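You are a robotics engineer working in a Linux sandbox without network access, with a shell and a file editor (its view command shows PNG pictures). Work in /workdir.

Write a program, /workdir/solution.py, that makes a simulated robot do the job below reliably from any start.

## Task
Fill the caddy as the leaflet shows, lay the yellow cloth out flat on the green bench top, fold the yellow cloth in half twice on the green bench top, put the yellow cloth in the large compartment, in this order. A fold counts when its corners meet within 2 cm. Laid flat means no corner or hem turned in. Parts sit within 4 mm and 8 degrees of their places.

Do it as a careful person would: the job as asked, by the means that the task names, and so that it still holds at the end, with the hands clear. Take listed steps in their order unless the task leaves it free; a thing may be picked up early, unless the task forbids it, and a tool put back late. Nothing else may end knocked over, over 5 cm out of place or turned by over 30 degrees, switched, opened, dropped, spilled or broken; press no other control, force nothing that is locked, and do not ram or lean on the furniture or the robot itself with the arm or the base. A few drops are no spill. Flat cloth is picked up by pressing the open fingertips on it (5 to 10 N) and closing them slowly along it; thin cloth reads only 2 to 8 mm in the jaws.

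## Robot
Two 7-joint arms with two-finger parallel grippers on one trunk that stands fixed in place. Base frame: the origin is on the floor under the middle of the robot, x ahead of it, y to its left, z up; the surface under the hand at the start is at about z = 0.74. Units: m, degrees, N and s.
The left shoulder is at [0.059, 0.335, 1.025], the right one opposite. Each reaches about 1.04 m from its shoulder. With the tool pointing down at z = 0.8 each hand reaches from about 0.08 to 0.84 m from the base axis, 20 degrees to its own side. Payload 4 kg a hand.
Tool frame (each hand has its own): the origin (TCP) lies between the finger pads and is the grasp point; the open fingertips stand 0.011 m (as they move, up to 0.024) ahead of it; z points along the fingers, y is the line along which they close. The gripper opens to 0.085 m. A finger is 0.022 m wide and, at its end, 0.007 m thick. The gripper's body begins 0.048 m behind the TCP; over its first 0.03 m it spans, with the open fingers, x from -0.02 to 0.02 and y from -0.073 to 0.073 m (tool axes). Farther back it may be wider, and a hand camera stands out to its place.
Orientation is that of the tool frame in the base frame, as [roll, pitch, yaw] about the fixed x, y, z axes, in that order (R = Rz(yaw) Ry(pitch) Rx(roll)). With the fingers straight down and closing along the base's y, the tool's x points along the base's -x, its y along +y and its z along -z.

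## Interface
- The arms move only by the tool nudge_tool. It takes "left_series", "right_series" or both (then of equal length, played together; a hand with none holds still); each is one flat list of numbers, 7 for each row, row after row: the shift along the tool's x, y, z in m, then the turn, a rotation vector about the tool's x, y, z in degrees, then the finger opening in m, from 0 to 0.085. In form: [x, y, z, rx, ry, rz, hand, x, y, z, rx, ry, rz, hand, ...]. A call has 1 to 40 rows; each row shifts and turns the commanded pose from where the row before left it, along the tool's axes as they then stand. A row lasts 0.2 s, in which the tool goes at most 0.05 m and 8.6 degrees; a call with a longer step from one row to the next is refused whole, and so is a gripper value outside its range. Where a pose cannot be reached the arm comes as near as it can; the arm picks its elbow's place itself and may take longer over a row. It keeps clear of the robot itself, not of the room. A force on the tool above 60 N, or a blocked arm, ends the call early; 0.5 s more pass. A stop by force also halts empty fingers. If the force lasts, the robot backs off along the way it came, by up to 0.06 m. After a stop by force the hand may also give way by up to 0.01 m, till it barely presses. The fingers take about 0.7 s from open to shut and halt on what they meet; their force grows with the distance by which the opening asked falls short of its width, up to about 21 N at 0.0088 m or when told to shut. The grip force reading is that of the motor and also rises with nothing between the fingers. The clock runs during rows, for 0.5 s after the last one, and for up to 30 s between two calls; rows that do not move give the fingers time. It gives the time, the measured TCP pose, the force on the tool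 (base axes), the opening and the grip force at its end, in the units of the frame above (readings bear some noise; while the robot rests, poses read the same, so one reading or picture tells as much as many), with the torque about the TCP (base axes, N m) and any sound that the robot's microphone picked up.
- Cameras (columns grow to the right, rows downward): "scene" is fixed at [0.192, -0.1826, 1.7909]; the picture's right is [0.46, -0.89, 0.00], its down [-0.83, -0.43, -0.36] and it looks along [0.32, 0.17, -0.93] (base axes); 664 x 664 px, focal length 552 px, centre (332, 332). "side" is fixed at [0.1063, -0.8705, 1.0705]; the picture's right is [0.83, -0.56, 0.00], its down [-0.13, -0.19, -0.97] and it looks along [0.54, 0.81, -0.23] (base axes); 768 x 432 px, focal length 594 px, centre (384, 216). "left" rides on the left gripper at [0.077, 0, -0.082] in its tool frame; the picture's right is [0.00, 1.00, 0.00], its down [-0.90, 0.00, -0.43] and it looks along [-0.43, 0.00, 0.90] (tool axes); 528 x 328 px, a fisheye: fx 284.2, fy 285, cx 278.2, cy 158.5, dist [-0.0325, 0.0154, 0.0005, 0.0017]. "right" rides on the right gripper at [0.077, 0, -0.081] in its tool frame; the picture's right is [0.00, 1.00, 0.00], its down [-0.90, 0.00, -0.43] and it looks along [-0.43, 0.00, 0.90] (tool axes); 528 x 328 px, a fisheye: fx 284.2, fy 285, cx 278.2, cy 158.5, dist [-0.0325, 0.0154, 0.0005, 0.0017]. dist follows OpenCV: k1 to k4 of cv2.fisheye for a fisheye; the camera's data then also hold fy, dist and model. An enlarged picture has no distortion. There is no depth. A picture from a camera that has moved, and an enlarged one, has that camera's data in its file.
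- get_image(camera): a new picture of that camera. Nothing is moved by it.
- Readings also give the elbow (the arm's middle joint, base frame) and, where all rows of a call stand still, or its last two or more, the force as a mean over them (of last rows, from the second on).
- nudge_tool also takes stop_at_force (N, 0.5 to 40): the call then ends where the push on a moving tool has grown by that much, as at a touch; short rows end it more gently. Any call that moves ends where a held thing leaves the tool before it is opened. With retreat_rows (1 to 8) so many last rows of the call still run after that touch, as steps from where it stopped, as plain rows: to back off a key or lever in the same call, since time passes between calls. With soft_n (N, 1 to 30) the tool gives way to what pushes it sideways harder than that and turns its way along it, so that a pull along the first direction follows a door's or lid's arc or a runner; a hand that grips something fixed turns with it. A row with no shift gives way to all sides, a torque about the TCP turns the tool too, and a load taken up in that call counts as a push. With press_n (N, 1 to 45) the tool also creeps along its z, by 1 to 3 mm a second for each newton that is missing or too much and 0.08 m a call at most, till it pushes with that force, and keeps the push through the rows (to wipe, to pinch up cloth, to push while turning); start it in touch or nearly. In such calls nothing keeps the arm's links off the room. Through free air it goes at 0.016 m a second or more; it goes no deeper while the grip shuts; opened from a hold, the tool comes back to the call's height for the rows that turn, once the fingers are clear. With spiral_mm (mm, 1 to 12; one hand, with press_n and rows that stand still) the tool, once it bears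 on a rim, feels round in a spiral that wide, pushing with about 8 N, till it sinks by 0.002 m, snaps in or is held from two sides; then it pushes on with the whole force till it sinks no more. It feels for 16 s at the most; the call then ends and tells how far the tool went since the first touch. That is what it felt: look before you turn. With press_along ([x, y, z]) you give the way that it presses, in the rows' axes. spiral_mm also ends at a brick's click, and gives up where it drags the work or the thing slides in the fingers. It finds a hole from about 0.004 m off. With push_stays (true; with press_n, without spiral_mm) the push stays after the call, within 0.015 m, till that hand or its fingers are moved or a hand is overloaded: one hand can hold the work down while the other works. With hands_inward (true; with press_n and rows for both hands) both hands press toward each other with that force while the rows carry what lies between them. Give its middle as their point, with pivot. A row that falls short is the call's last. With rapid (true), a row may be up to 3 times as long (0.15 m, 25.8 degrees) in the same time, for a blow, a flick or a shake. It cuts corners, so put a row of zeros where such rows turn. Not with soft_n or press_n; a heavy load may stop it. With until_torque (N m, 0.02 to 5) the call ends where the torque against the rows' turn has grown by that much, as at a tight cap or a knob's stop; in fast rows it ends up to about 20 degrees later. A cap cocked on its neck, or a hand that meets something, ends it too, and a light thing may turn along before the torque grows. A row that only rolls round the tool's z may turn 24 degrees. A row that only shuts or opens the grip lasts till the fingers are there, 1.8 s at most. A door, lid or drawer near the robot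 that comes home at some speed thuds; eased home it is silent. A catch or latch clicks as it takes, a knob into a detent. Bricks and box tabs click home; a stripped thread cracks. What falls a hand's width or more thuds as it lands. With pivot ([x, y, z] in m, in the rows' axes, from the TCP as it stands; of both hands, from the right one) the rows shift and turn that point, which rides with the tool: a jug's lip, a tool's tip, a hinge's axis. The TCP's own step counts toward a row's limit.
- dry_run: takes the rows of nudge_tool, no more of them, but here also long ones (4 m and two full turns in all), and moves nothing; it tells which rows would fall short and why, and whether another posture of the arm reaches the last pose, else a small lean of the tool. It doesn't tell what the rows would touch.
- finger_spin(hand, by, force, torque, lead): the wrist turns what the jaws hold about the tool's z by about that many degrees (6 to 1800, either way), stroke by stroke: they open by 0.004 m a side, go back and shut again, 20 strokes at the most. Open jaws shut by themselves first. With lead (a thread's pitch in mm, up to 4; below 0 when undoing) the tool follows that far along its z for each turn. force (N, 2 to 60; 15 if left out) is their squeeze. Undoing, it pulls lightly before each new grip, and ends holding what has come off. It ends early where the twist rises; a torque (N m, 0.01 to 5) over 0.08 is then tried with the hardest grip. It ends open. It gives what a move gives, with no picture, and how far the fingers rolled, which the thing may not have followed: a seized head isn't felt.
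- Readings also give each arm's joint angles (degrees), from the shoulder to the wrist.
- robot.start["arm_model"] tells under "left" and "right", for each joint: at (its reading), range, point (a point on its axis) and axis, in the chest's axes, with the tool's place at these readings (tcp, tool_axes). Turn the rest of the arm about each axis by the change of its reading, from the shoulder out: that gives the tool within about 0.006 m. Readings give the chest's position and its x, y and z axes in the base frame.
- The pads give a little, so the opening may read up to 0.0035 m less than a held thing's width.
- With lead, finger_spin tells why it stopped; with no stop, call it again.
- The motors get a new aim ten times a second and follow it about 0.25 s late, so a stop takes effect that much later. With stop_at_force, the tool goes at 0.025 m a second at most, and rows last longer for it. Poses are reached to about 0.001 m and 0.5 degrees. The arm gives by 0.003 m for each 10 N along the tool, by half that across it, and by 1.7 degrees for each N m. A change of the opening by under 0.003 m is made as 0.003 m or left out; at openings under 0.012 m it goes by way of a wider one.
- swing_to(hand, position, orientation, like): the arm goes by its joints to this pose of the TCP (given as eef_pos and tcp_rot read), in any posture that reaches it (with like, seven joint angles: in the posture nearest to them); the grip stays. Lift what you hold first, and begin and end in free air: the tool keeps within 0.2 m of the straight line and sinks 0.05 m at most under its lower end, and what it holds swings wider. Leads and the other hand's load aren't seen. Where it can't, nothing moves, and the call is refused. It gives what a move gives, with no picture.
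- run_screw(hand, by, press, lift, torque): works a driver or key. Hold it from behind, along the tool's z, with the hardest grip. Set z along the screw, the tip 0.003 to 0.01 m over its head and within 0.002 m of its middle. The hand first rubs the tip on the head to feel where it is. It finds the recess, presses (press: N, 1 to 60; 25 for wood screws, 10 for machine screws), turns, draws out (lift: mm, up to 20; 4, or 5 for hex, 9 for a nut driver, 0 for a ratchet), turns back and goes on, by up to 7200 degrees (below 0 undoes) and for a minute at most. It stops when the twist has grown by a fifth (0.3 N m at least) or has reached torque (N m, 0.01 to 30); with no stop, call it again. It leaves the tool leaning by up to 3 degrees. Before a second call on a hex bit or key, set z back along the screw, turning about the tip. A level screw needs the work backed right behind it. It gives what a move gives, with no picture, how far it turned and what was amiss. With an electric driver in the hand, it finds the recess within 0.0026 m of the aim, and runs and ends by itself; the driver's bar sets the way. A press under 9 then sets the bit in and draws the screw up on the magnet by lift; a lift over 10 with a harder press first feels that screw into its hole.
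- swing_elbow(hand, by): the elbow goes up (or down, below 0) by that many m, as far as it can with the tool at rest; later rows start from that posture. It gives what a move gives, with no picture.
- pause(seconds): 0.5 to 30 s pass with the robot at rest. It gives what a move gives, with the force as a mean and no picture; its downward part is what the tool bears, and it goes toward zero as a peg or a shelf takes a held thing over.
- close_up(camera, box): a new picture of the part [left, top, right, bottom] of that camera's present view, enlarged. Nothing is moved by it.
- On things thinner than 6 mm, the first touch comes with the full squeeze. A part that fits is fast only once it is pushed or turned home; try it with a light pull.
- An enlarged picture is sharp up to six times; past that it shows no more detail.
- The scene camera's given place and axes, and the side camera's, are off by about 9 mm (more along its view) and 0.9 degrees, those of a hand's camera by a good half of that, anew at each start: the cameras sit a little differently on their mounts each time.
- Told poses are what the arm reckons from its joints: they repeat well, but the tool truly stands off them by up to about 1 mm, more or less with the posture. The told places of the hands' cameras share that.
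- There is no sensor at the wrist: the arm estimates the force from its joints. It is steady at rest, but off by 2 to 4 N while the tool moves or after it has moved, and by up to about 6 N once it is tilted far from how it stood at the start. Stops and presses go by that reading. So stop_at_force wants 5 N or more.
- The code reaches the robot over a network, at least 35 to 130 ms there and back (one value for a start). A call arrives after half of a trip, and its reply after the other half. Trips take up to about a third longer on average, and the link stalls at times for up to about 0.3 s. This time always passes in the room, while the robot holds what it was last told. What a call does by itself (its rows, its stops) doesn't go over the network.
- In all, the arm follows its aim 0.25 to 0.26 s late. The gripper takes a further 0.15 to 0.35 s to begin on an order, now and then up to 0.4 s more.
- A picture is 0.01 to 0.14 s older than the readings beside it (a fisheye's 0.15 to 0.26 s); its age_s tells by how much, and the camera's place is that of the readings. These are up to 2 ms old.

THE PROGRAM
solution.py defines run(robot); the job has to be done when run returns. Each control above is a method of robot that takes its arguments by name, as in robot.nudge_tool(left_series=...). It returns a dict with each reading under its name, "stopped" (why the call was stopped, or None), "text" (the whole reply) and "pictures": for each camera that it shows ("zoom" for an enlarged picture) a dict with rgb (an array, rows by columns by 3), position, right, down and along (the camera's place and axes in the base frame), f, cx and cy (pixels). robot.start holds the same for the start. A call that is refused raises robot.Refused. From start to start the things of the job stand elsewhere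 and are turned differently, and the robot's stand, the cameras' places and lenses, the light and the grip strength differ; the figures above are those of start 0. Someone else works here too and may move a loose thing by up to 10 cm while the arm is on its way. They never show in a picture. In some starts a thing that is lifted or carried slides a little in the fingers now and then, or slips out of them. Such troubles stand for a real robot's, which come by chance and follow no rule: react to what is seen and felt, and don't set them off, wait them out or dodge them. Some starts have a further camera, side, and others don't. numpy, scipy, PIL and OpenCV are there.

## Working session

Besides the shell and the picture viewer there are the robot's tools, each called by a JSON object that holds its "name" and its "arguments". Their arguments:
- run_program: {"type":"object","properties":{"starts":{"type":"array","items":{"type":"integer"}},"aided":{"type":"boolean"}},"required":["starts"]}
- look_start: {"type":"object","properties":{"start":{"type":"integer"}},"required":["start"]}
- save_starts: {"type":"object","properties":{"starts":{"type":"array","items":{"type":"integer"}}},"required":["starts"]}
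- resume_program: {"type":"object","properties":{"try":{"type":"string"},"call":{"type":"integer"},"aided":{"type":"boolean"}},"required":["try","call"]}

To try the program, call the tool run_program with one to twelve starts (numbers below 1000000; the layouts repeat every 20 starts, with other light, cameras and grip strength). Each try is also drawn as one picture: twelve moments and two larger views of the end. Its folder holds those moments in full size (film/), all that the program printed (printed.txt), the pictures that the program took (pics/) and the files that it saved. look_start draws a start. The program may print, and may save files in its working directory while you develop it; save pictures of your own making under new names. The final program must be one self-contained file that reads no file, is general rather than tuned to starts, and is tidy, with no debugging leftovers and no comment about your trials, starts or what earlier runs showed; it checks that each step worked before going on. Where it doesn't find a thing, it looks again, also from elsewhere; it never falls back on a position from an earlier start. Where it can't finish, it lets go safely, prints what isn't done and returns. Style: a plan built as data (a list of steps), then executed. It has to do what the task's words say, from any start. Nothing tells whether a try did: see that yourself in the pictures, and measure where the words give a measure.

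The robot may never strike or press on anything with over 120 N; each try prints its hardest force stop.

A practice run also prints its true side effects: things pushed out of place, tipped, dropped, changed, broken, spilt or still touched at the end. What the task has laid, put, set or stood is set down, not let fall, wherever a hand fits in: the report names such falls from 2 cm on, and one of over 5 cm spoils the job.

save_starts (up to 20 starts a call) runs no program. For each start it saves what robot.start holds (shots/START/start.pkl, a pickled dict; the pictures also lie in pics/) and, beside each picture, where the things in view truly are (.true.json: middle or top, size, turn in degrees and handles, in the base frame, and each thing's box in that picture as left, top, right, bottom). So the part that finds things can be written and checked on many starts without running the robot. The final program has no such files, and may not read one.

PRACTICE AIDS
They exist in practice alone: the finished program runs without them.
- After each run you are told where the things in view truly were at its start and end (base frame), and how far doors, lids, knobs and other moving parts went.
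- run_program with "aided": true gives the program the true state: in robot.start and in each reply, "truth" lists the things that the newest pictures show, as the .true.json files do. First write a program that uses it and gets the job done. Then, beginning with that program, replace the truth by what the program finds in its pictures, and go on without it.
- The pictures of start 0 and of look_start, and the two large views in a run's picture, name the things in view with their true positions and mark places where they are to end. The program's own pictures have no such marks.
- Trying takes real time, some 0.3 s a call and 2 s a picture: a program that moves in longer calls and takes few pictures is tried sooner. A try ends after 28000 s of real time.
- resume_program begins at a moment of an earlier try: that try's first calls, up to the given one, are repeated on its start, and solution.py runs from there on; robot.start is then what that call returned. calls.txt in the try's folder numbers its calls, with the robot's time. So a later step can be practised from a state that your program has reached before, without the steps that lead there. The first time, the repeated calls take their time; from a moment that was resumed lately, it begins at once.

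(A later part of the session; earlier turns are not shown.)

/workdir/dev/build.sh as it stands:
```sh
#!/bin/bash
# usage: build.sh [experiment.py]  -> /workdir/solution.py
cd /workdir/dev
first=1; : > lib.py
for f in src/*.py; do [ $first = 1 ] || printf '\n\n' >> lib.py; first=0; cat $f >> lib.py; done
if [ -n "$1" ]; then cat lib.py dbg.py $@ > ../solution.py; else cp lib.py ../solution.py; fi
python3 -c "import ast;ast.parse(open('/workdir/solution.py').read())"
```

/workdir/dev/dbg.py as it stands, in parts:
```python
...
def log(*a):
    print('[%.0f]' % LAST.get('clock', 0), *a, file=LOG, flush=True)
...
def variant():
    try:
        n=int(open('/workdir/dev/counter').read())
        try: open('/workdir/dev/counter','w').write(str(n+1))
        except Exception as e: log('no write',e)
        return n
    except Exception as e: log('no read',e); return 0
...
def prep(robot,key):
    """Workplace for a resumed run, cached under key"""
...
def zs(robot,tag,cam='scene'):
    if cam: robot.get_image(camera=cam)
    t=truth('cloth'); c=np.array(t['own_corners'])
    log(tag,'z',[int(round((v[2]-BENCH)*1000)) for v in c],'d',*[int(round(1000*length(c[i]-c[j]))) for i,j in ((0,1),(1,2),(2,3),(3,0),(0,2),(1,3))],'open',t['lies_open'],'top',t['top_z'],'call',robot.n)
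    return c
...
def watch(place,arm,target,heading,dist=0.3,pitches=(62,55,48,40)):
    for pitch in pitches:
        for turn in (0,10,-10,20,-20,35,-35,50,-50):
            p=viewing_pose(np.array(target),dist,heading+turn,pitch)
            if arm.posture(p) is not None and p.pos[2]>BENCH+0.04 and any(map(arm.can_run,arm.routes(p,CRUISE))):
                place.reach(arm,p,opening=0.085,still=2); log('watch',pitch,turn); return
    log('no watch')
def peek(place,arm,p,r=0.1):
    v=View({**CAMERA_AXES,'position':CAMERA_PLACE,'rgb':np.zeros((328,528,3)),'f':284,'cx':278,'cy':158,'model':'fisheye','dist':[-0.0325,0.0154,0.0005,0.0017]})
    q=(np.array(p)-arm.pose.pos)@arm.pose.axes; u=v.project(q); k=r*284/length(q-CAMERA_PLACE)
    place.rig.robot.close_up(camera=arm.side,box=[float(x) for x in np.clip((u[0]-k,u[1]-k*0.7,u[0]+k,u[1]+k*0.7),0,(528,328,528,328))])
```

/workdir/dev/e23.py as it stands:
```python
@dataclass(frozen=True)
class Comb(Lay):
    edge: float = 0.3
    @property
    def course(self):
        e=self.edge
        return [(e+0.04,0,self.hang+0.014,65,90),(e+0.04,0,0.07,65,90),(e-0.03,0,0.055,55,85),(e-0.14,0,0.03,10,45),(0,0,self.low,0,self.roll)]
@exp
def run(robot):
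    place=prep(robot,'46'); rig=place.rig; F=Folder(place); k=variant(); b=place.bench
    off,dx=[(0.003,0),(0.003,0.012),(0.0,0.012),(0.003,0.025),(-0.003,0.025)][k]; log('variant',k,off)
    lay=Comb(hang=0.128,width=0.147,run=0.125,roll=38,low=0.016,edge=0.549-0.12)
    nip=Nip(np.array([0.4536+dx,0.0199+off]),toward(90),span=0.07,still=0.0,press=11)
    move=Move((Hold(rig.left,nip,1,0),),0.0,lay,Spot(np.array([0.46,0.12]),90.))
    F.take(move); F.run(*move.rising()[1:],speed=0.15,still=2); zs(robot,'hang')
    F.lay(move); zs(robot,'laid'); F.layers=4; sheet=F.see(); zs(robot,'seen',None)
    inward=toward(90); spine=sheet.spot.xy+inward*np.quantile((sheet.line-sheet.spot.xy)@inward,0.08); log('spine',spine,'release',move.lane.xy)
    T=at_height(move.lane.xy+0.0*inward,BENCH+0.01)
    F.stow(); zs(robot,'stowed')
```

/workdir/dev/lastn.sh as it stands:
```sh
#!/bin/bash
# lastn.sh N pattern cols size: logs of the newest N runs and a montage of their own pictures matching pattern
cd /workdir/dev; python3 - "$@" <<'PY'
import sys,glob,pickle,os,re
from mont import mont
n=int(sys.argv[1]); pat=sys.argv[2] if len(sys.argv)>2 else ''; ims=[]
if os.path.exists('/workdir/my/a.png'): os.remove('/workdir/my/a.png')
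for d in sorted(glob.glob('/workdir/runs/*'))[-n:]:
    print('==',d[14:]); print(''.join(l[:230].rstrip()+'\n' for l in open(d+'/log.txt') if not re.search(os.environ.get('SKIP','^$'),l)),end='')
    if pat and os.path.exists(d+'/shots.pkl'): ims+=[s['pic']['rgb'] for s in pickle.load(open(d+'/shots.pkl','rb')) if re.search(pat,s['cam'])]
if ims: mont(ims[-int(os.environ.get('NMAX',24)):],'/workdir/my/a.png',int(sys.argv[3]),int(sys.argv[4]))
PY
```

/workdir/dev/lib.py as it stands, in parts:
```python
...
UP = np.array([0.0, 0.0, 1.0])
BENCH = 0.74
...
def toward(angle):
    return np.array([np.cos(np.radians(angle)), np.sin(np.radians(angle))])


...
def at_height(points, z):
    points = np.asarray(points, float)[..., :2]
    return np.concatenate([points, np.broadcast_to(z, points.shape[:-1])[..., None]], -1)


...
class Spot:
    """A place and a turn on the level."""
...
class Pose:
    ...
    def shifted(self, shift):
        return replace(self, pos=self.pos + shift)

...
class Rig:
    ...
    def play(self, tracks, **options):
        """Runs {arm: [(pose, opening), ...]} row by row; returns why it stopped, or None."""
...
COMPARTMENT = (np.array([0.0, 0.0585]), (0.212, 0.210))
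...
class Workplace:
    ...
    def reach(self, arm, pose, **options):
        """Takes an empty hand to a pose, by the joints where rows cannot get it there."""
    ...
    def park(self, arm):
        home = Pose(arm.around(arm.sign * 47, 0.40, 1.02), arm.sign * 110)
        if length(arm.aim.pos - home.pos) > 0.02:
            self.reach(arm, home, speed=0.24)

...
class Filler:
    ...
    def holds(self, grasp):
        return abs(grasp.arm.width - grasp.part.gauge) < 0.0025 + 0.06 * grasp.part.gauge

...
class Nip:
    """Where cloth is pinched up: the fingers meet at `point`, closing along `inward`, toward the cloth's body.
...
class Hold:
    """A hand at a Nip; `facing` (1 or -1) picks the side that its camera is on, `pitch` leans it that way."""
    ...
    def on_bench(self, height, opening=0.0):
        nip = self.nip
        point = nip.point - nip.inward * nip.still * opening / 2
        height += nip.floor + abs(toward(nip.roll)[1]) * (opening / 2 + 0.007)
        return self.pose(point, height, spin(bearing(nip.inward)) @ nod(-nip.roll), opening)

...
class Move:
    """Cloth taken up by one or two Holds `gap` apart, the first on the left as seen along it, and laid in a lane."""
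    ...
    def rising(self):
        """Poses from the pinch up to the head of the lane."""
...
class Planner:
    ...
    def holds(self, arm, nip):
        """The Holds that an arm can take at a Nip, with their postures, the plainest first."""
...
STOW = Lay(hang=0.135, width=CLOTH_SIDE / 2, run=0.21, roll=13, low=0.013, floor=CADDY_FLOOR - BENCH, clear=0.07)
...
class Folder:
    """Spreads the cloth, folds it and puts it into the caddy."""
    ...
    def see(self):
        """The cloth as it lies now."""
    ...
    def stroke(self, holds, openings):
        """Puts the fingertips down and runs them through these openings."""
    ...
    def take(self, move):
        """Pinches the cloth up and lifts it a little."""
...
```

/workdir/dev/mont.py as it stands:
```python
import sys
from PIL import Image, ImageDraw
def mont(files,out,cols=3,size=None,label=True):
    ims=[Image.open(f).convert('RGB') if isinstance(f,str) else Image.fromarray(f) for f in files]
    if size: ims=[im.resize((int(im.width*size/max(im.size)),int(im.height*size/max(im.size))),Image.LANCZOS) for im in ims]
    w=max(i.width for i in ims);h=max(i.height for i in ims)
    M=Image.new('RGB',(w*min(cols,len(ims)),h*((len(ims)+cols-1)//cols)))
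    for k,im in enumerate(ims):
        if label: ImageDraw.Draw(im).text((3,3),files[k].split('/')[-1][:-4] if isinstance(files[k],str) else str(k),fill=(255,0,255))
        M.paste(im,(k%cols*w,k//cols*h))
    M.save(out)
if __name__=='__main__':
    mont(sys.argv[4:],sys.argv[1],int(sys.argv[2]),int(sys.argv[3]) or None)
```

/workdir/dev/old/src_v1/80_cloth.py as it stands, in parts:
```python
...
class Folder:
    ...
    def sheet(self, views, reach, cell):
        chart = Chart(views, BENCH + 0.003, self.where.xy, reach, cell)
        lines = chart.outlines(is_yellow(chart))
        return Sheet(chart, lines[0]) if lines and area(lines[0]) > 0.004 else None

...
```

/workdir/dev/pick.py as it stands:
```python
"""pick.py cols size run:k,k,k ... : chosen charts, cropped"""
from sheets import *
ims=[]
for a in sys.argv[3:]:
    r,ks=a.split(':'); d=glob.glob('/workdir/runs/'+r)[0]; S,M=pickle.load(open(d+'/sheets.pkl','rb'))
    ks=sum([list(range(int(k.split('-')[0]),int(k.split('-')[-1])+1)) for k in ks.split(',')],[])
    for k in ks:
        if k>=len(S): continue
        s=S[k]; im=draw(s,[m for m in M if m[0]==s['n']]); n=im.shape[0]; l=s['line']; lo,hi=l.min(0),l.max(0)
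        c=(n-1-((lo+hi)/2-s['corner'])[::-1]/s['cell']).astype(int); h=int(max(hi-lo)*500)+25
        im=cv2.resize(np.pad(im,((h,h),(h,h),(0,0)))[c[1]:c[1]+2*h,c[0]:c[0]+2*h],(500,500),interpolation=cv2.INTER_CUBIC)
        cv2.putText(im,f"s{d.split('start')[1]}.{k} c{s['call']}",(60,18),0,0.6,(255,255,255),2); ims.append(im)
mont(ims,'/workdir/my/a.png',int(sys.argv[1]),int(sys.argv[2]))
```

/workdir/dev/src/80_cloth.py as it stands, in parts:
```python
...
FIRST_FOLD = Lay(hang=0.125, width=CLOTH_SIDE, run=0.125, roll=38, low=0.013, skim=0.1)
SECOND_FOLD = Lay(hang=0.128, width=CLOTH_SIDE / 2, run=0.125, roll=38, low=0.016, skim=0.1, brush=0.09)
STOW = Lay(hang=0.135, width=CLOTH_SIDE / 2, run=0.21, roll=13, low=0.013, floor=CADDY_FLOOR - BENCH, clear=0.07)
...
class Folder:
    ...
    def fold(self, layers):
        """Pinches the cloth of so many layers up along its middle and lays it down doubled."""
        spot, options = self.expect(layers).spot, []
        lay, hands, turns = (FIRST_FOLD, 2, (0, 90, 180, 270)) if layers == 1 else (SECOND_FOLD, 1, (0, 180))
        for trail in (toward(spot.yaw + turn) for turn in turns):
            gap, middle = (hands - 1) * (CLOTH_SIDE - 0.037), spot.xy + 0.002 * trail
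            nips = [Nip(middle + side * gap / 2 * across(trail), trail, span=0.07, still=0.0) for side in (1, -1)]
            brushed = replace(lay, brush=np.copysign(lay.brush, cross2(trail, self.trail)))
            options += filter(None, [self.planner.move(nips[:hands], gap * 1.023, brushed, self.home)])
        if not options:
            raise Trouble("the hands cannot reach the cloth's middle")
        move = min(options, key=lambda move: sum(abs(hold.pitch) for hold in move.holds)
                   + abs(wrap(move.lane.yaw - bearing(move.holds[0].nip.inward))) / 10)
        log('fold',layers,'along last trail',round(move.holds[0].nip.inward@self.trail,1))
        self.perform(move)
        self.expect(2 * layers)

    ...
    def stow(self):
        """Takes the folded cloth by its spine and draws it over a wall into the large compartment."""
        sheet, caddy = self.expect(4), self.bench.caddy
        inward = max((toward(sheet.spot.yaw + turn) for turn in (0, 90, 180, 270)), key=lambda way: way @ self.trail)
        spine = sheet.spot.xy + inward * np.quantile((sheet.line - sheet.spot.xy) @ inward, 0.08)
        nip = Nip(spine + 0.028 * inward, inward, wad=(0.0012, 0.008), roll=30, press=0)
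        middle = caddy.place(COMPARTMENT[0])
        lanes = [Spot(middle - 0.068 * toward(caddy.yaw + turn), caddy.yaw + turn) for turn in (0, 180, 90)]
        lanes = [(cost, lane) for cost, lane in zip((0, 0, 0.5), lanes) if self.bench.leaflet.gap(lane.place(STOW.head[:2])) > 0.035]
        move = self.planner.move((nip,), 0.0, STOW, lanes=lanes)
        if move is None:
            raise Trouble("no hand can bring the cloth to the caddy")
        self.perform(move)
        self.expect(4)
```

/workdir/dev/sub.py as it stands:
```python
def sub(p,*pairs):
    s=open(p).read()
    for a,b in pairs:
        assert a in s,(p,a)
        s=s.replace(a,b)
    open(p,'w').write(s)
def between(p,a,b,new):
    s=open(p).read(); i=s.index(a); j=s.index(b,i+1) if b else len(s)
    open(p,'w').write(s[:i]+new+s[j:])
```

{"name": "resume_program", "arguments": {"try": "066_start46", "call": 228}}

```text
start 46: the program ran to its end; ended at 517 s after 9 calls; force stops 0; side effects: polish cloth is still touched; picture: runs/098_start46/film.png
truly, at the start (base frame, m): wooden caddy middle [0.641, -0.393, 0.755], turned -4.0 degrees; divider middle [0.452, 0.17, 0.758], turned -109.0 degrees; cream shoe brush middle [0.583, 0.347, 0.759], turned -99.0 degrees; black shoe brush middle [0.701, -0.064, 0.759], turned -90.0 degrees; round dauber middle [0.623, 0.014, 0.758], turned 81.0 degrees; red wax tin middle [0.419, 0.379, 0.752], turned 139.0 degrees; yellow cloth middle [0.674, 0.166, 0.763], its own corners [[0.662, 0.178, 0.741], [0.679, 0.072, 0.742], [0.612, 0.201, 0.741], [0.651, 0.269, 0.742]], 19% lying open; green bench top top [0.68, -0.1, 0.74], turned -90.0 degrees; large compartment top [0.646, -0.334, 0.746], turned -4.0 degrees
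truly, at the end (base frame, m): wooden caddy middle [0.642, -0.396, 0.755], turned -4.0 degrees; divider middle [0.639, -0.448, 0.764], turned 176.0 degrees; cream shoe brush middle [0.607, -0.482, 0.765], turned 176.0 degrees; black shoe brush middle [0.603, -0.535, 0.765], turned 176.0 degrees; round dauber middle [0.703, -0.489, 0.764], turned 50.0 degrees; red wax tin middle [0.7, -0.542, 0.758], turned 33.0 degrees; yellow cloth middle [0.451, 0.02, 0.754], its own corners [[0.38, 0.141, 0.746], [0.383, 0.14, 0.745], [0.389, -0.101, 0.741], [0.39, -0.102, 0.751]], 41% lying open; green bench top top [0.68, -0.1, 0.74], turned -90.0 degrees; large compartment top [0.646, -0.337, 0.746], turned -4.0 degrees
```

{"name": "resume_program", "arguments": {"try": "066_start46", "call": 228, "aided": true}}

```text
start 46: the program ran to its end; ended at 514 s after 9 calls; force stops 0; side effects: polish cloth is still touched; picture: runs/099_start46/film.png
truly, at the start (base frame, m): wooden caddy middle [0.641, -0.393, 0.755], turned -4.0 degrees; divider middle [0.452, 0.17, 0.758], turned -109.0 degrees; cream shoe brush middle [0.583, 0.347, 0.759], turned -99.0 degrees; black shoe brush middle [0.701, -0.064, 0.759], turned -90.0 degrees; round dauber middle [0.623, 0.014, 0.758], turned 81.0 degrees; red wax tin middle [0.419, 0.379, 0.752], turned 139.0 degrees; yellow cloth middle [0.674, 0.166, 0.763], its own corners [[0.662, 0.178, 0.741], [0.679, 0.072, 0.742], [0.612, 0.201, 0.741], [0.651, 0.269, 0.742]], 19% lying open; green bench top top [0.68, -0.1, 0.74], turned -90.0 degrees; large compartment top [0.646, -0.334, 0.746], turned -4.0 degrees
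truly, at the end (base frame, m): wooden caddy middle [0.642, -0.396, 0.755], turned -4.0 degrees; divider middle [0.639, -0.448, 0.764], turned 176.0 degrees; cream shoe brush middle [0.607, -0.482, 0.765], turned 176.0 degrees; black shoe brush middle [0.603, -0.535, 0.765], turned 176.0 degrees; round dauber middle [0.703, -0.489, 0.764], turned 50.0 degrees; red wax tin middle [0.7, -0.542, 0.758], turned 33.0 degrees; yellow cloth middle [0.45, 0.024, 0.754], its own corners [[0.378, 0.144, 0.747], [0.381, 0.141, 0.745], [0.384, -0.093, 0.741], [0.385, -0.093, 0.752]], 42% lying open; green bench top top [0.68, -0.1, 0.74], turned -90.0 degrees; large compartment top [0.646, -0.337, 0.746], turned -4.0 degrees
```

{"name": "resume_program", "arguments": {"try": "066_start46", "call": 228, "aided": true}}

```text
start 46: the program ran to its end; ended at 514 s after 9 calls; force stops 0; side effects: polish cloth is still touched; picture: runs/100_start46/film.png
truly, at the start (base frame, m): wooden caddy middle [0.641, -0.393, 0.755], turned -4.0 degrees; divider middle [0.452, 0.17, 0.758], turned -109.0 degrees; cream shoe brush middle [0.583, 0.347, 0.759], turned -99.0 degrees; black shoe brush middle [0.701, -0.064, 0.759], turned -90.0 degrees; round dauber middle [0.623, 0.014, 0.758], turned 81.0 degrees; red wax tin middle [0.419, 0.379, 0.752], turned 139.0 degrees; yellow cloth middle [0.674, 0.166, 0.763], its own corners [[0.662, 0.178, 0.741], [0.679, 0.072, 0.742], [0.612, 0.201, 0.741], [0.651, 0.269, 0.742]], 19% lying open; green bench top top [0.68, -0.1, 0.74], turned -90.0 degrees; large compartment top [0.646, -0.334, 0.746], turned -4.0 degrees
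truly, at the end (base frame, m): wooden caddy middle [0.642, -0.396, 0.755], turned -4.0 degrees; divider middle [0.639, -0.448, 0.764], turned 176.0 degrees; cream shoe brush middle [0.607, -0.482, 0.765], turned 176.0 degrees; black shoe brush middle [0.603, -0.535, 0.765], turned 176.0 degrees; round dauber middle [0.703, -0.489, 0.764], turned 50.0 degrees; red wax tin middle [0.7, -0.542, 0.758], turned 33.0 degrees; yellow cloth middle [0.449, 0.014, 0.76], its own corners [[0.381, 0.111, 0.746], [0.384, 0.109, 0.745], [0.379, -0.082, 0.741], [0.381, -0.079, 0.747]], 33% lying open; green bench top top [0.68, -0.1, 0.74], turned -90.0 degrees; large compartment top [0.646, -0.337, 0.746], turned -4.0 degrees
```

{"name": "resume_program", "arguments": {"try": "066_start46", "call": 228, "aided": true}}

```text
start 46: the program ran to its end; ended at 518 s after 9 calls; force stops 0; side effects: polish cloth is still touched; picture: runs/101_start46/film.png
truly, at the start (base frame, m): wooden caddy middle [0.641, -0.393, 0.755], turned -4.0 degrees; divider middle [0.452, 0.17, 0.758], turned -109.0 degrees; cream shoe brush middle [0.583, 0.347, 0.759], turned -99.0 degrees; black shoe brush middle [0.701, -0.064, 0.759], turned -90.0 degrees; round dauber middle [0.623, 0.014, 0.758], turned 81.0 degrees; red wax tin middle [0.419, 0.379, 0.752], turned 139.0 degrees; yellow cloth middle [0.674, 0.166, 0.763], its own corners [[0.662, 0.178, 0.741], [0.679, 0.072, 0.742], [0.612, 0.201, 0.741], [0.651, 0.269, 0.742]], 19% lying open; green bench top top [0.68, -0.1, 0.74], turned -90.0 degrees; large compartment top [0.646, -0.334, 0.746], turned -4.0 degrees
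truly, at the end (base frame, m): wooden caddy middle [0.642, -0.396, 0.755], turned -4.0 degrees; divider middle [0.639, -0.448, 0.764], turned 176.0 degrees; cream shoe brush middle [0.607, -0.482, 0.765], turned 176.0 degrees; black shoe brush middle [0.603, -0.535, 0.765], turned 176.0 degrees; round dauber middle [0.703, -0.489, 0.764], turned 50.0 degrees; red wax tin middle [0.7, -0.542, 0.758], turned 33.0 degrees; yellow cloth middle [0.45, 0.014, 0.759], its own corners [[0.379, 0.119, 0.746], [0.382, 0.116, 0.745], [0.385, -0.09, 0.741], [0.386, -0.09, 0.751]], 35% lying open; green bench top top [0.68, -0.1, 0.74], turned -90.0 degrees; large compartment top [0.646, -0.337, 0.746], turned -4.0 degrees
```

```bash
cd /workdir/dev; SKIP=watch ./lastn.sh 4 right 4 330
```

```text
== 098_start46
[488] variant 0 0.042 -0.002 11
[517] [0.0051, 0.0051, 0.0051]
== 099_start46
[488] variant 1 0.042 0.002 11
[514] [0.0039, 0.0039, 0.0039]
== 100_start46
[488] variant 2 0.084 -0.002 11
[514] [0.0105, 0.0101, 0.0031]
== 101_start46
[488] variant 3 0.07 -0.006 11
[518] [0.0055, 0.0047, 0.0047]
```

View /workdir/my/a.png

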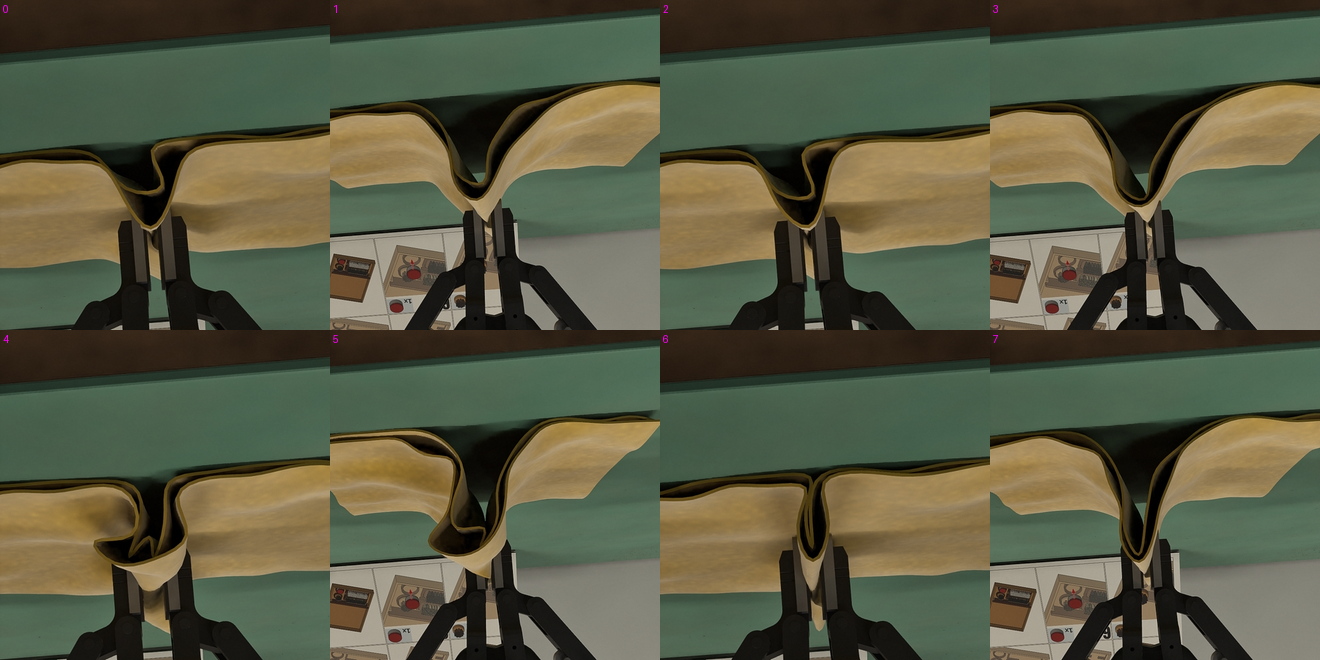

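```bash
cd /workdir/dev
python3 - <<'E'
from sub import *
sub('e23.py',("[(0.003,0),(0.003,0.012),(0.0,0.012),(0.003,0.025),(-0.003,0.025)][k]","[(0.005,0),(-0.005,0.0),(0.0,-0.01),(0.002,0.01)][k]"),("span=0.07","span=0.042"),("hang=0.128","hang=0.138"),
("    F.stow(); zs(robot,'stowed')","""    try: F.stow()
    except (Mishap,Spoilt) as e: log(e)
    zs(robot,'stowed')"""))
sub('src/80_cloth.py',("wad=(0.0012, 0.008)","wad=(0.0026, 0.008)"))
E
echo 0 > counter; ./build.sh e23.py
```

```text
(no output)
```

{"name": "resume_program", "arguments": {"try": "066_start46", "call": 228, "aided": true}}

```text
start 46: the program ran to its end; ended at 550 s after 24 calls; force stops 0; side effects: none; picture: runs/102_start46/film.png
truly, at the start (base frame, m): wooden caddy middle [0.641, -0.393, 0.755], turned -4.0 degrees; divider middle [0.452, 0.17, 0.758], turned -109.0 degrees; cream shoe brush middle [0.583, 0.347, 0.759], turned -99.0 degrees; black shoe brush middle [0.701, -0.064, 0.759], turned -90.0 degrees; round dauber middle [0.623, 0.014, 0.758], turned 81.0 degrees; red wax tin middle [0.419, 0.379, 0.752], turned 139.0 degrees; yellow cloth middle [0.674, 0.166, 0.763], its own corners [[0.662, 0.178, 0.741], [0.679, 0.072, 0.742], [0.612, 0.201, 0.741], [0.651, 0.269, 0.742]], 19% lying open; green bench top top [0.68, -0.1, 0.74], turned -90.0 degrees; large compartment top [0.646, -0.334, 0.746], turned -4.0 degrees
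truly, at the end (base frame, m): wooden caddy middle [0.642, -0.396, 0.755], turned -4.0 degrees; divider middle [0.639, -0.448, 0.764], turned 176.0 degrees; cream shoe brush middle [0.607, -0.482, 0.765], turned 176.0 degrees; black shoe brush middle [0.603, -0.535, 0.765], turned 176.0 degrees; round dauber middle [0.703, -0.489, 0.764], turned 50.0 degrees; red wax tin middle [0.7, -0.542, 0.758], turned 33.0 degrees; yellow cloth middle [0.459, 0.203, 0.744], its own corners [[0.391, 0.276, 0.748], [0.398, 0.277, 0.749], [0.395, 0.275, 0.744], [0.395, 0.275, 0.741]], 26% lying open; green bench top top [0.68, -0.1, 0.74], turned -90.0 degrees; large compartment top [0.646, -0.337, 0.746], turned -4.0 degrees
```

{"name": "resume_program", "arguments": {"try": "066_start46", "call": 228, "aided": true}}

```text
start 46: the program ran to its end; ended at 553 s after 24 calls; force stops 0; side effects: none; picture: runs/103_start46/film.png
truly, at the start (base frame, m): wooden caddy middle [0.641, -0.393, 0.755], turned -4.0 degrees; divider middle [0.452, 0.17, 0.758], turned -109.0 degrees; cream shoe brush middle [0.583, 0.347, 0.759], turned -99.0 degrees; black shoe brush middle [0.701, -0.064, 0.759], turned -90.0 degrees; round dauber middle [0.623, 0.014, 0.758], turned 81.0 degrees; red wax tin middle [0.419, 0.379, 0.752], turned 139.0 degrees; yellow cloth middle [0.674, 0.166, 0.763], its own corners [[0.662, 0.178, 0.741], [0.679, 0.072, 0.742], [0.612, 0.201, 0.741], [0.651, 0.269, 0.742]], 19% lying open; green bench top top [0.68, -0.1, 0.74], turned -90.0 degrees; large compartment top [0.646, -0.334, 0.746], turned -4.0 degrees
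truly, at the end (base frame, m): wooden caddy middle [0.642, -0.396, 0.755], turned -4.0 degrees; divider middle [0.639, -0.448, 0.764], turned 176.0 degrees; cream shoe brush middle [0.607, -0.482, 0.765], turned 176.0 degrees; black shoe brush middle [0.603, -0.535, 0.765], turned 176.0 degrees; round dauber middle [0.703, -0.489, 0.764], turned 50.0 degrees; red wax tin middle [0.7, -0.542, 0.758], turned 33.0 degrees; yellow cloth middle [0.455, 0.205, 0.744], its own corners [[0.382, 0.274, 0.748], [0.388, 0.276, 0.749], [0.388, 0.275, 0.743], [0.39, 0.275, 0.741]], 27% lying open; green bench top top [0.68, -0.1, 0.74], turned -90.0 degrees; large compartment top [0.646, -0.337, 0.746], turned -4.0 degrees
```

{"name": "resume_program", "arguments": {"try": "066_start46", "call": 228, "aided": true}}

```text
start 46: the program ran to its end; ended at 554 s after 24 calls; force stops 0; side effects: none; picture: runs/104_start46/film.png
truly, at the start (base frame, m): wooden caddy middle [0.641, -0.393, 0.755], turned -4.0 degrees; divider middle [0.452, 0.17, 0.758], turned -109.0 degrees; cream shoe brush middle [0.583, 0.347, 0.759], turned -99.0 degrees; black shoe brush middle [0.701, -0.064, 0.759], turned -90.0 degrees; round dauber middle [0.623, 0.014, 0.758], turned 81.0 degrees; red wax tin middle [0.419, 0.379, 0.752], turned 139.0 degrees; yellow cloth middle [0.674, 0.166, 0.763], its own corners [[0.662, 0.178, 0.741], [0.679, 0.072, 0.742], [0.612, 0.201, 0.741], [0.651, 0.269, 0.742]], 19% lying open; green bench top top [0.68, -0.1, 0.74], turned -90.0 degrees; large compartment top [0.646, -0.334, 0.746], turned -4.0 degrees
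truly, at the end (base frame, m): wooden caddy middle [0.642, -0.396, 0.755], turned -4.0 degrees; divider middle [0.639, -0.448, 0.764], turned 176.0 degrees; cream shoe brush middle [0.607, -0.482, 0.765], turned 176.0 degrees; black shoe brush middle [0.603, -0.535, 0.765], turned 176.0 degrees; round dauber middle [0.703, -0.489, 0.764], turned 50.0 degrees; red wax tin middle [0.7, -0.542, 0.758], turned 33.0 degrees; yellow cloth middle [0.463, 0.206, 0.744], its own corners [[0.388, 0.271, 0.747], [0.394, 0.274, 0.749], [0.394, 0.274, 0.743], [0.394, 0.272, 0.741]], 27% lying open; green bench top top [0.68, -0.1, 0.74], turned -90.0 degrees; large compartment top [0.646, -0.337, 0.746], turned -4.0 degrees
```

{"name": "resume_program", "arguments": {"try": "066_start46", "call": 228, "aided": true}}

```text
start 46: the program ran to its end; ended at 551 s after 24 calls; force stops 0; side effects: none; picture: runs/105_start46/film.png
truly, at the start (base frame, m): wooden caddy middle [0.641, -0.393, 0.755], turned -4.0 degrees; divider middle [0.452, 0.17, 0.758], turned -109.0 degrees; cream shoe brush middle [0.583, 0.347, 0.759], turned -99.0 degrees; black shoe brush middle [0.701, -0.064, 0.759], turned -90.0 degrees; round dauber middle [0.623, 0.014, 0.758], turned 81.0 degrees; red wax tin middle [0.419, 0.379, 0.752], turned 139.0 degrees; yellow cloth middle [0.674, 0.166, 0.763], its own corners [[0.662, 0.178, 0.741], [0.679, 0.072, 0.742], [0.612, 0.201, 0.741], [0.651, 0.269, 0.742]], 19% lying open; green bench top top [0.68, -0.1, 0.74], turned -90.0 degrees; large compartment top [0.646, -0.334, 0.746], turned -4.0 degrees
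truly, at the end (base frame, m): wooden caddy middle [0.642, -0.396, 0.755], turned -4.0 degrees; divider middle [0.639, -0.448, 0.764], turned 176.0 degrees; cream shoe brush middle [0.607, -0.482, 0.765], turned 176.0 degrees; black shoe brush middle [0.603, -0.535, 0.765], turned 176.0 degrees; round dauber middle [0.703, -0.489, 0.764], turned 50.0 degrees; red wax tin middle [0.7, -0.542, 0.758], turned 33.0 degrees; yellow cloth middle [0.451, 0.2, 0.744], its own corners [[0.382, 0.273, 0.747], [0.39, 0.276, 0.749], [0.391, 0.275, 0.743], [0.388, 0.272, 0.741]], 27% lying open; green bench top top [0.68, -0.1, 0.74], turned -90.0 degrees; large compartment top [0.646, -0.337, 0.746], turned -4.0 degrees
```

```bash
cd /workdir/dev; SKIP='watch|seen|astray|move|laid \[' ./lastn.sh 4; python3 pick.py 4 300 102*:0-1 103*:0-1 104*:0-1 105*:0-1
```

```text
== 102_start46
[488] variant 0 0.005
[504]   lifted [0.0043] [0.0043] [0.0043]
[509] hang z [23, 19, 18, 15] d 8 2 32 39 9 34 open 0.07 top 0.906 call 7
[522] laid z [8, 9, 4, 1] d 6 5 3 8 6 8 open 0.26 top 0.754 call 11
[528] SEE 0 cover 0.26 size [152. 152.] lacks [205, 152, 150, 144]  | open 0.26 top 0.754 d 6 5 3 8 6 8
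[528] spine [0.4596 0.1077] release [0.46 0.12]
[528] expect 4 [6. 5.] 1
[546]   lifted [0.002] [0.002] [0.002]
[550] the fingers did not get hold of it
[550] stowed z [8, 9, 4, 1] d 7 6 3 8 6 9 open 0.26 top 0.754 call 24
== 103_start46
[488] variant 1 -0.005
[508]   lifted [0.0047] [0.0043] [0.0043]
[513] hang z [25, 21, 19, 16] d 10 2 30 38 11 31 open 0.07 top 0.906 call 7
[525] laid z [8, 9, 3, 1] d 6 6 3 11 9 9 open 0.27 top 0.753 call 11
[531] SEE 0 cover 0.26 size [155. 153.] lacks [204, 150, 149, 146]  | open 0.27 top 0.753 d 6 6 3 11 9 9
[531] spine [0.4588 0.103 ] release [0.46 0.12]
[531] expect 4 [8. 6.] 2
[550]   lifted [0.0] [0.0] [0.0]
[553] the fingers did not get hold of it
[553] stowed z [8, 9, 3, 1] d 6 6 3 11 8 8 open 0.27 top 0.753 call 24
== 104_start46
[488] variant 2 0.0
[508]   lifted [0.0047] [0.0047] [0.0047]
[514] hang z [30, 23, 21, 21] d 13 2 29 41 15 29 open 0.08 top 0.907 call 7
[526] laid z [7, 9, 3, 1] d 7 6 3 9 8 9 open 0.27 top 0.756 call 11
[532] SEE 0 cover 0.26 size [154. 153.] lacks [206, 152, 150, 146]  | open 0.27 top 0.756 d 7 6 3 9 8 9
[532] spine [0.4652 0.1057] release [0.46 0.12]
[532] expect 4 [8. 6.] 2
[550]   lifted [0.0016] [0.0016] [0.0016]
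[554] the fingers did not get hold of it
[554] stowed z [7, 9, 3, 1] d 7 6 3 9 8 8 open 0.27 top 0.755 call 24
== 105_start46
[488] variant 3 0.002
[504]   lifted [0.0039] [0.0039] [0.0039]
[510] hang z [20, 14, 15, 15] d 14 4 25 27 10 26 open 0.08 top 0.907 call 7
[522] laid z [6, 9, 3, 1] d 9 6 4 8 10 9 open 0.26 top 0.756 call 11
[528] SEE 0 cover 0.27 size [154. 154.] lacks [203, 150, 147, 143]  | open 0.26 top 0.756 d 9 6 4 8 10 9
[528] spine [0.4512 0.1052] release [0.46 0.12]
[528] expect 4 [8. 8.] 2
[547]   lifted [0.002] [0.002] [0.002]
[551] the fingers did not get hold of it
[551] stowed z [7, 9, 3, 1] d 9 6 5 9 10 9 open 0.27 top 0.756 call 24
```

View /workdir/my/a.png

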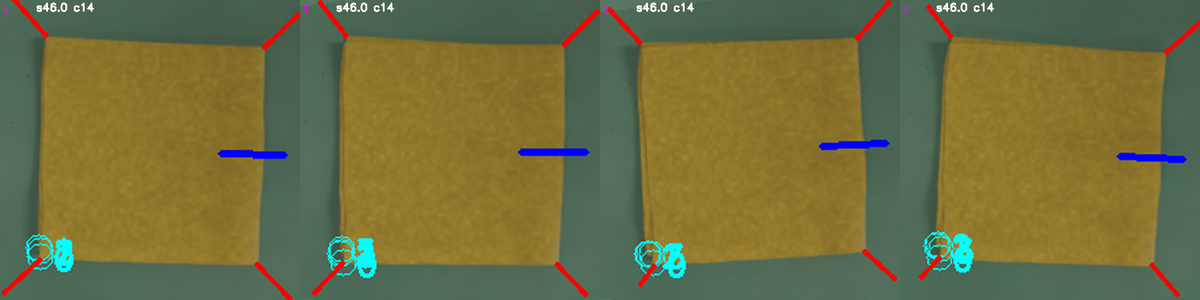

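```bash
cd /workdir/dev
cat > e25.py <<'E'
@dataclass(frozen=True)
class Comb(Lay):
    edge: float = 0.3
    bend: float = 0.0
    @property
    def course(self):
        e=self.edge
        return [(e+0.04,0,self.hang+0.014,65,90),(e+0.04,0,0.07,65,90),(e-0.03,0,0.055,55,85),(e-0.14,0,0.03,10,35),(0.02,0,0.016,0,10),(0,0,0.006,0,-self.bend),(0,0,0.011,0,0)]
@exp
def run(robot):
    place=prep(robot,'46'); rig=place.rig; F=Folder(place); k=variant(); b=place.bench
    bend,depth,span=[(0,0.026,0.04),(25,0.026,0.04),(40,0.026,0.04)][k]; log('variant',k,bend)
    lay=Comb(hang=0.138,width=0.147,run=0.125,roll=0,low=0.016,edge=0.549-0.12,bend=bend)
    nip=Nip(np.array([0.4536,0.0199+0.002]),toward(90),span=0.042,still=0.0,press=11)
    move=Move((Hold(rig.left,nip,1,0),),0.0,lay,Spot(np.array([0.46,0.12]),90.))
    F.take(move); F.run(*move.rising()[1:],speed=0.15,still=2)
    F.lay(move); zs(robot,'laid'); F.layers=4; sheet=F.see()
    inward=toward(90); along=(sheet.line-sheet.spot.xy)@inward; spine=sheet.spot.xy+inward*np.quantile(along,0.08); end=sheet.spot.xy+inward*np.quantile(along,0.92); log('spine',spine,'end',end,'release',move.lane.xy)
    T=at_height(move.lane.xy,BENCH+0.01); caddy=b.caddy
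    nip=Nip(end-(0.1505-depth)*inward,inward,span=span,wad=(0.0012,0.012)); log(nip.point)
    middle=caddy.place(COMPARTMENT[0]); lanes=[(0,Spot(middle-0.062*toward(caddy.yaw+90),caddy.yaw+90))]
    move=F.planner.move((nip,),0.0,STOW,lanes=lanes); h=move.holds[0]; log(h.arm.side,h.facing,h.pitch)
    watch(place,rig.left,T,0,0.26); peek(place,rig.left,T,0.06)
    place.reach(h.arm,h.on_bench(0.06,span),opening=span)
    F.stroke(move.holds,np.linspace(span,0.0,8)); w=[h.arm.width]; peek(place,rig.left,T,0.06)
    rig.play({h.arm:[(h.arm.aim.shifted(0.001*min(r,6)*UP),0.0) for r in range(1,9)]}); w.append(h.arm.width)
    F.run(move.rising()[0],speed=0.1,still=2); log(w,h.arm.width); peek(place,rig.left,T+0.02*UP,0.08)
    place.park(rig.left)
    F.run(*move.rising()[1:],speed=0.15,still=2); F.lay(move); F.see(); zs(robot,'stowed',None)
E
echo 0 > counter; ./build.sh e25.py
```

```text
(no output)
```

{"name": "resume_program", "arguments": {"try": "066_start46", "call": 228, "aided": true}}

```text
start 46: the program ran to its end; ended at 562 s after 24 calls; force stops 1, the hardest at 77 N; side effects: polish cloth is still touched; picture: runs/106_start46/film.png
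truly, at the start (base frame, m): wooden caddy middle [0.641, -0.393, 0.755], turned -4.0 degrees; divider middle [0.452, 0.17, 0.758], turned -109.0 degrees; cream shoe brush middle [0.583, 0.347, 0.759], turned -99.0 degrees; black shoe brush middle [0.701, -0.064, 0.759], turned -90.0 degrees; round dauber middle [0.623, 0.014, 0.758], turned 81.0 degrees; red wax tin middle [0.419, 0.379, 0.752], turned 139.0 degrees; yellow cloth middle [0.674, 0.166, 0.763], its own corners [[0.662, 0.178, 0.741], [0.679, 0.072, 0.742], [0.612, 0.201, 0.741], [0.651, 0.269, 0.742]], 19% lying open; green bench top top [0.68, -0.1, 0.74], turned -90.0 degrees; large compartment top [0.646, -0.334, 0.746], turned -4.0 degrees
truly, at the end (base frame, m): wooden caddy middle [0.642, -0.396, 0.755], turned -4.0 degrees; divider middle [0.639, -0.448, 0.764], turned 176.0 degrees; cream shoe brush middle [0.607, -0.482, 0.765], turned 176.0 degrees; black shoe brush middle [0.603, -0.535, 0.765], turned 176.0 degrees; round dauber middle [0.703, -0.489, 0.764], turned 50.0 degrees; red wax tin middle [0.7, -0.542, 0.758], turned 33.0 degrees; yellow cloth middle [0.467, 0.196, 0.757], its own corners [[0.377, 0.207, 0.744], [0.388, 0.231, 0.749], [0.391, 0.232, 0.743], [0.394, 0.232, 0.741]], 17% lying open; green bench top top [0.68, -0.1, 0.74], turned -90.0 degrees; large compartment top [0.646, -0.337, 0.746], turned -4.0 degrees
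```

{"name": "resume_program", "arguments": {"try": "066_start46", "call": 228, "aided": true}}

```text
start 46: the program ran to its end; ended at 563 s after 25 calls; force stops 1, the hardest at 73 N; side effects: polish cloth is still touched; picture: runs/107_start46/film.png
truly, at the start (base frame, m): wooden caddy middle [0.641, -0.393, 0.755], turned -4.0 degrees; divider middle [0.452, 0.17, 0.758], turned -109.0 degrees; cream shoe brush middle [0.583, 0.347, 0.759], turned -99.0 degrees; black shoe brush middle [0.701, -0.064, 0.759], turned -90.0 degrees; round dauber middle [0.623, 0.014, 0.758], turned 81.0 degrees; red wax tin middle [0.419, 0.379, 0.752], turned 139.0 degrees; yellow cloth middle [0.674, 0.166, 0.763], its own corners [[0.662, 0.178, 0.741], [0.679, 0.072, 0.742], [0.612, 0.201, 0.741], [0.651, 0.269, 0.742]], 19% lying open; green bench top top [0.68, -0.1, 0.74], turned -90.0 degrees; large compartment top [0.646, -0.334, 0.746], turned -4.0 degrees
truly, at the end (base frame, m): wooden caddy middle [0.642, -0.396, 0.755], turned -4.0 degrees; divider middle [0.639, -0.448, 0.764], turned 176.0 degrees; cream shoe brush middle [0.607, -0.482, 0.765], turned 176.0 degrees; black shoe brush middle [0.603, -0.535, 0.765], turned 176.0 degrees; round dauber middle [0.703, -0.489, 0.764], turned 50.0 degrees; red wax tin middle [0.7, -0.542, 0.758], turned 33.0 degrees; yellow cloth middle [0.465, 0.187, 0.755], its own corners [[0.381, 0.205, 0.743], [0.392, 0.226, 0.749], [0.395, 0.227, 0.743], [0.395, 0.225, 0.741]], 17% lying open; green bench top top [0.68, -0.1, 0.74], turned -90.0 degrees; large compartment top [0.646, -0.337, 0.746], turned -4.0 degrees
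```

```bash
cd /workdir/dev; SKIP='watch|seen|astray|move|laid \[' ./lastn.sh 2 left 7 260
```

```text
== 106_start46
[488] variant 0 0
[509]   lifted [0.0051] [0.0047] [0.0047]
[527] laid z [7, 8, 3, 1] d 7 6 4 14 10 9 open 0.27 top 0.754 call 10
[532] SEE 0 cover 0.27 size [157. 153.] lacks [202, 150, 142, 142]  | open 0.27 top 0.754 d 7 6 4 14 10 9
[532] spine [0.4597 0.11  ] end [0.4597 0.262 ] release [0.46 0.12]
[532] [0.4597 0.1375]
[532] right 1 0
[558] [0.0035, 0.0035] 0.0035
[562]   ! 24 nudge_tool stopped in row 17 (left hand): the force on the tool passed its limit at 77 N (the readings are from after the stop) (hand on the other arm); the comm {}
[562] Traceback (most recent call last):
  File "solution.py", line 2148, in run
    try: f(robot)
         ~^^^^^^^
  File "solution.py", line 2191, in run
    place.park(rig.left)
    ~~~~~~~~~~^^^^^^^^^^
  File "solution.py", line 1008, in park
    self.reach(arm, home, speed=0.24)
    ~~~~~~~~~~^^^^^^^^^^^^^^^^^^^^^^^
  File "solution.py", line 1003, in reach
    raise Mishap(f"the {arm.side} arm was stopped on its way: {stopped}")
<run_path>.Mishap: the left arm was stopped on its way: stopped in row 17 (left hand): the force on the tool passed its limit at 77 N (the readings are from after the stop) (hand on the other arm); the commanded pose is now the me

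== 107_start46
[488] variant 1 25
[508]   lifted [0.0051] [0.0051] [0.0051]
[528] laid z [7, 9, 3, 1] d 7 7 2 12 11 9 open 0.27 top 0.756 call 11
[534] SEE 0 cover 0.27 size [156. 153.] lacks [204, 151, 144, 146]  | open 0.27 top 0.756 d 7 7 2 12 11 9
[534] spine [0.4605 0.1116] end [0.4605 0.2649] release [0.46 0.12]
[534] [0.4605 0.1404]
[534] right 1 0
[559] [0.0039, 0.0035] 0.0035
[563]   ! 25 nudge_tool stopped in row 17 (right hand): the force on the tool passed its limit at 73 N (the readings are from after the stop) (hand on the other arm); the com {}
[563] Traceback (most recent call last):
  File "solution.py", line 2148, in run
    try: f(robot)
         ~^^^^^^^
  File "solution.py", line 2191, in run
    place.park(rig.left)
    ~~~~~~~~~~^^^^^^^^^^
  File "solution.py", line 1008, in park
    self.reach(arm, home, speed=0.24)
    ~~~~~~~~~~^^^^^^^^^^^^^^^^^^^^^^^
  File "solution.py", line 1003, in reach
    raise Mishap(f"the {arm.side} arm was stopped on its way: {stopped}")
<run_path>.Mishap: the left arm was stopped on its way: stopped in row 17 (right hand): the force on the tool passed its limit at 73 N (the readings are from after the stop) (hand on the other arm); the commanded pose is now the m
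```

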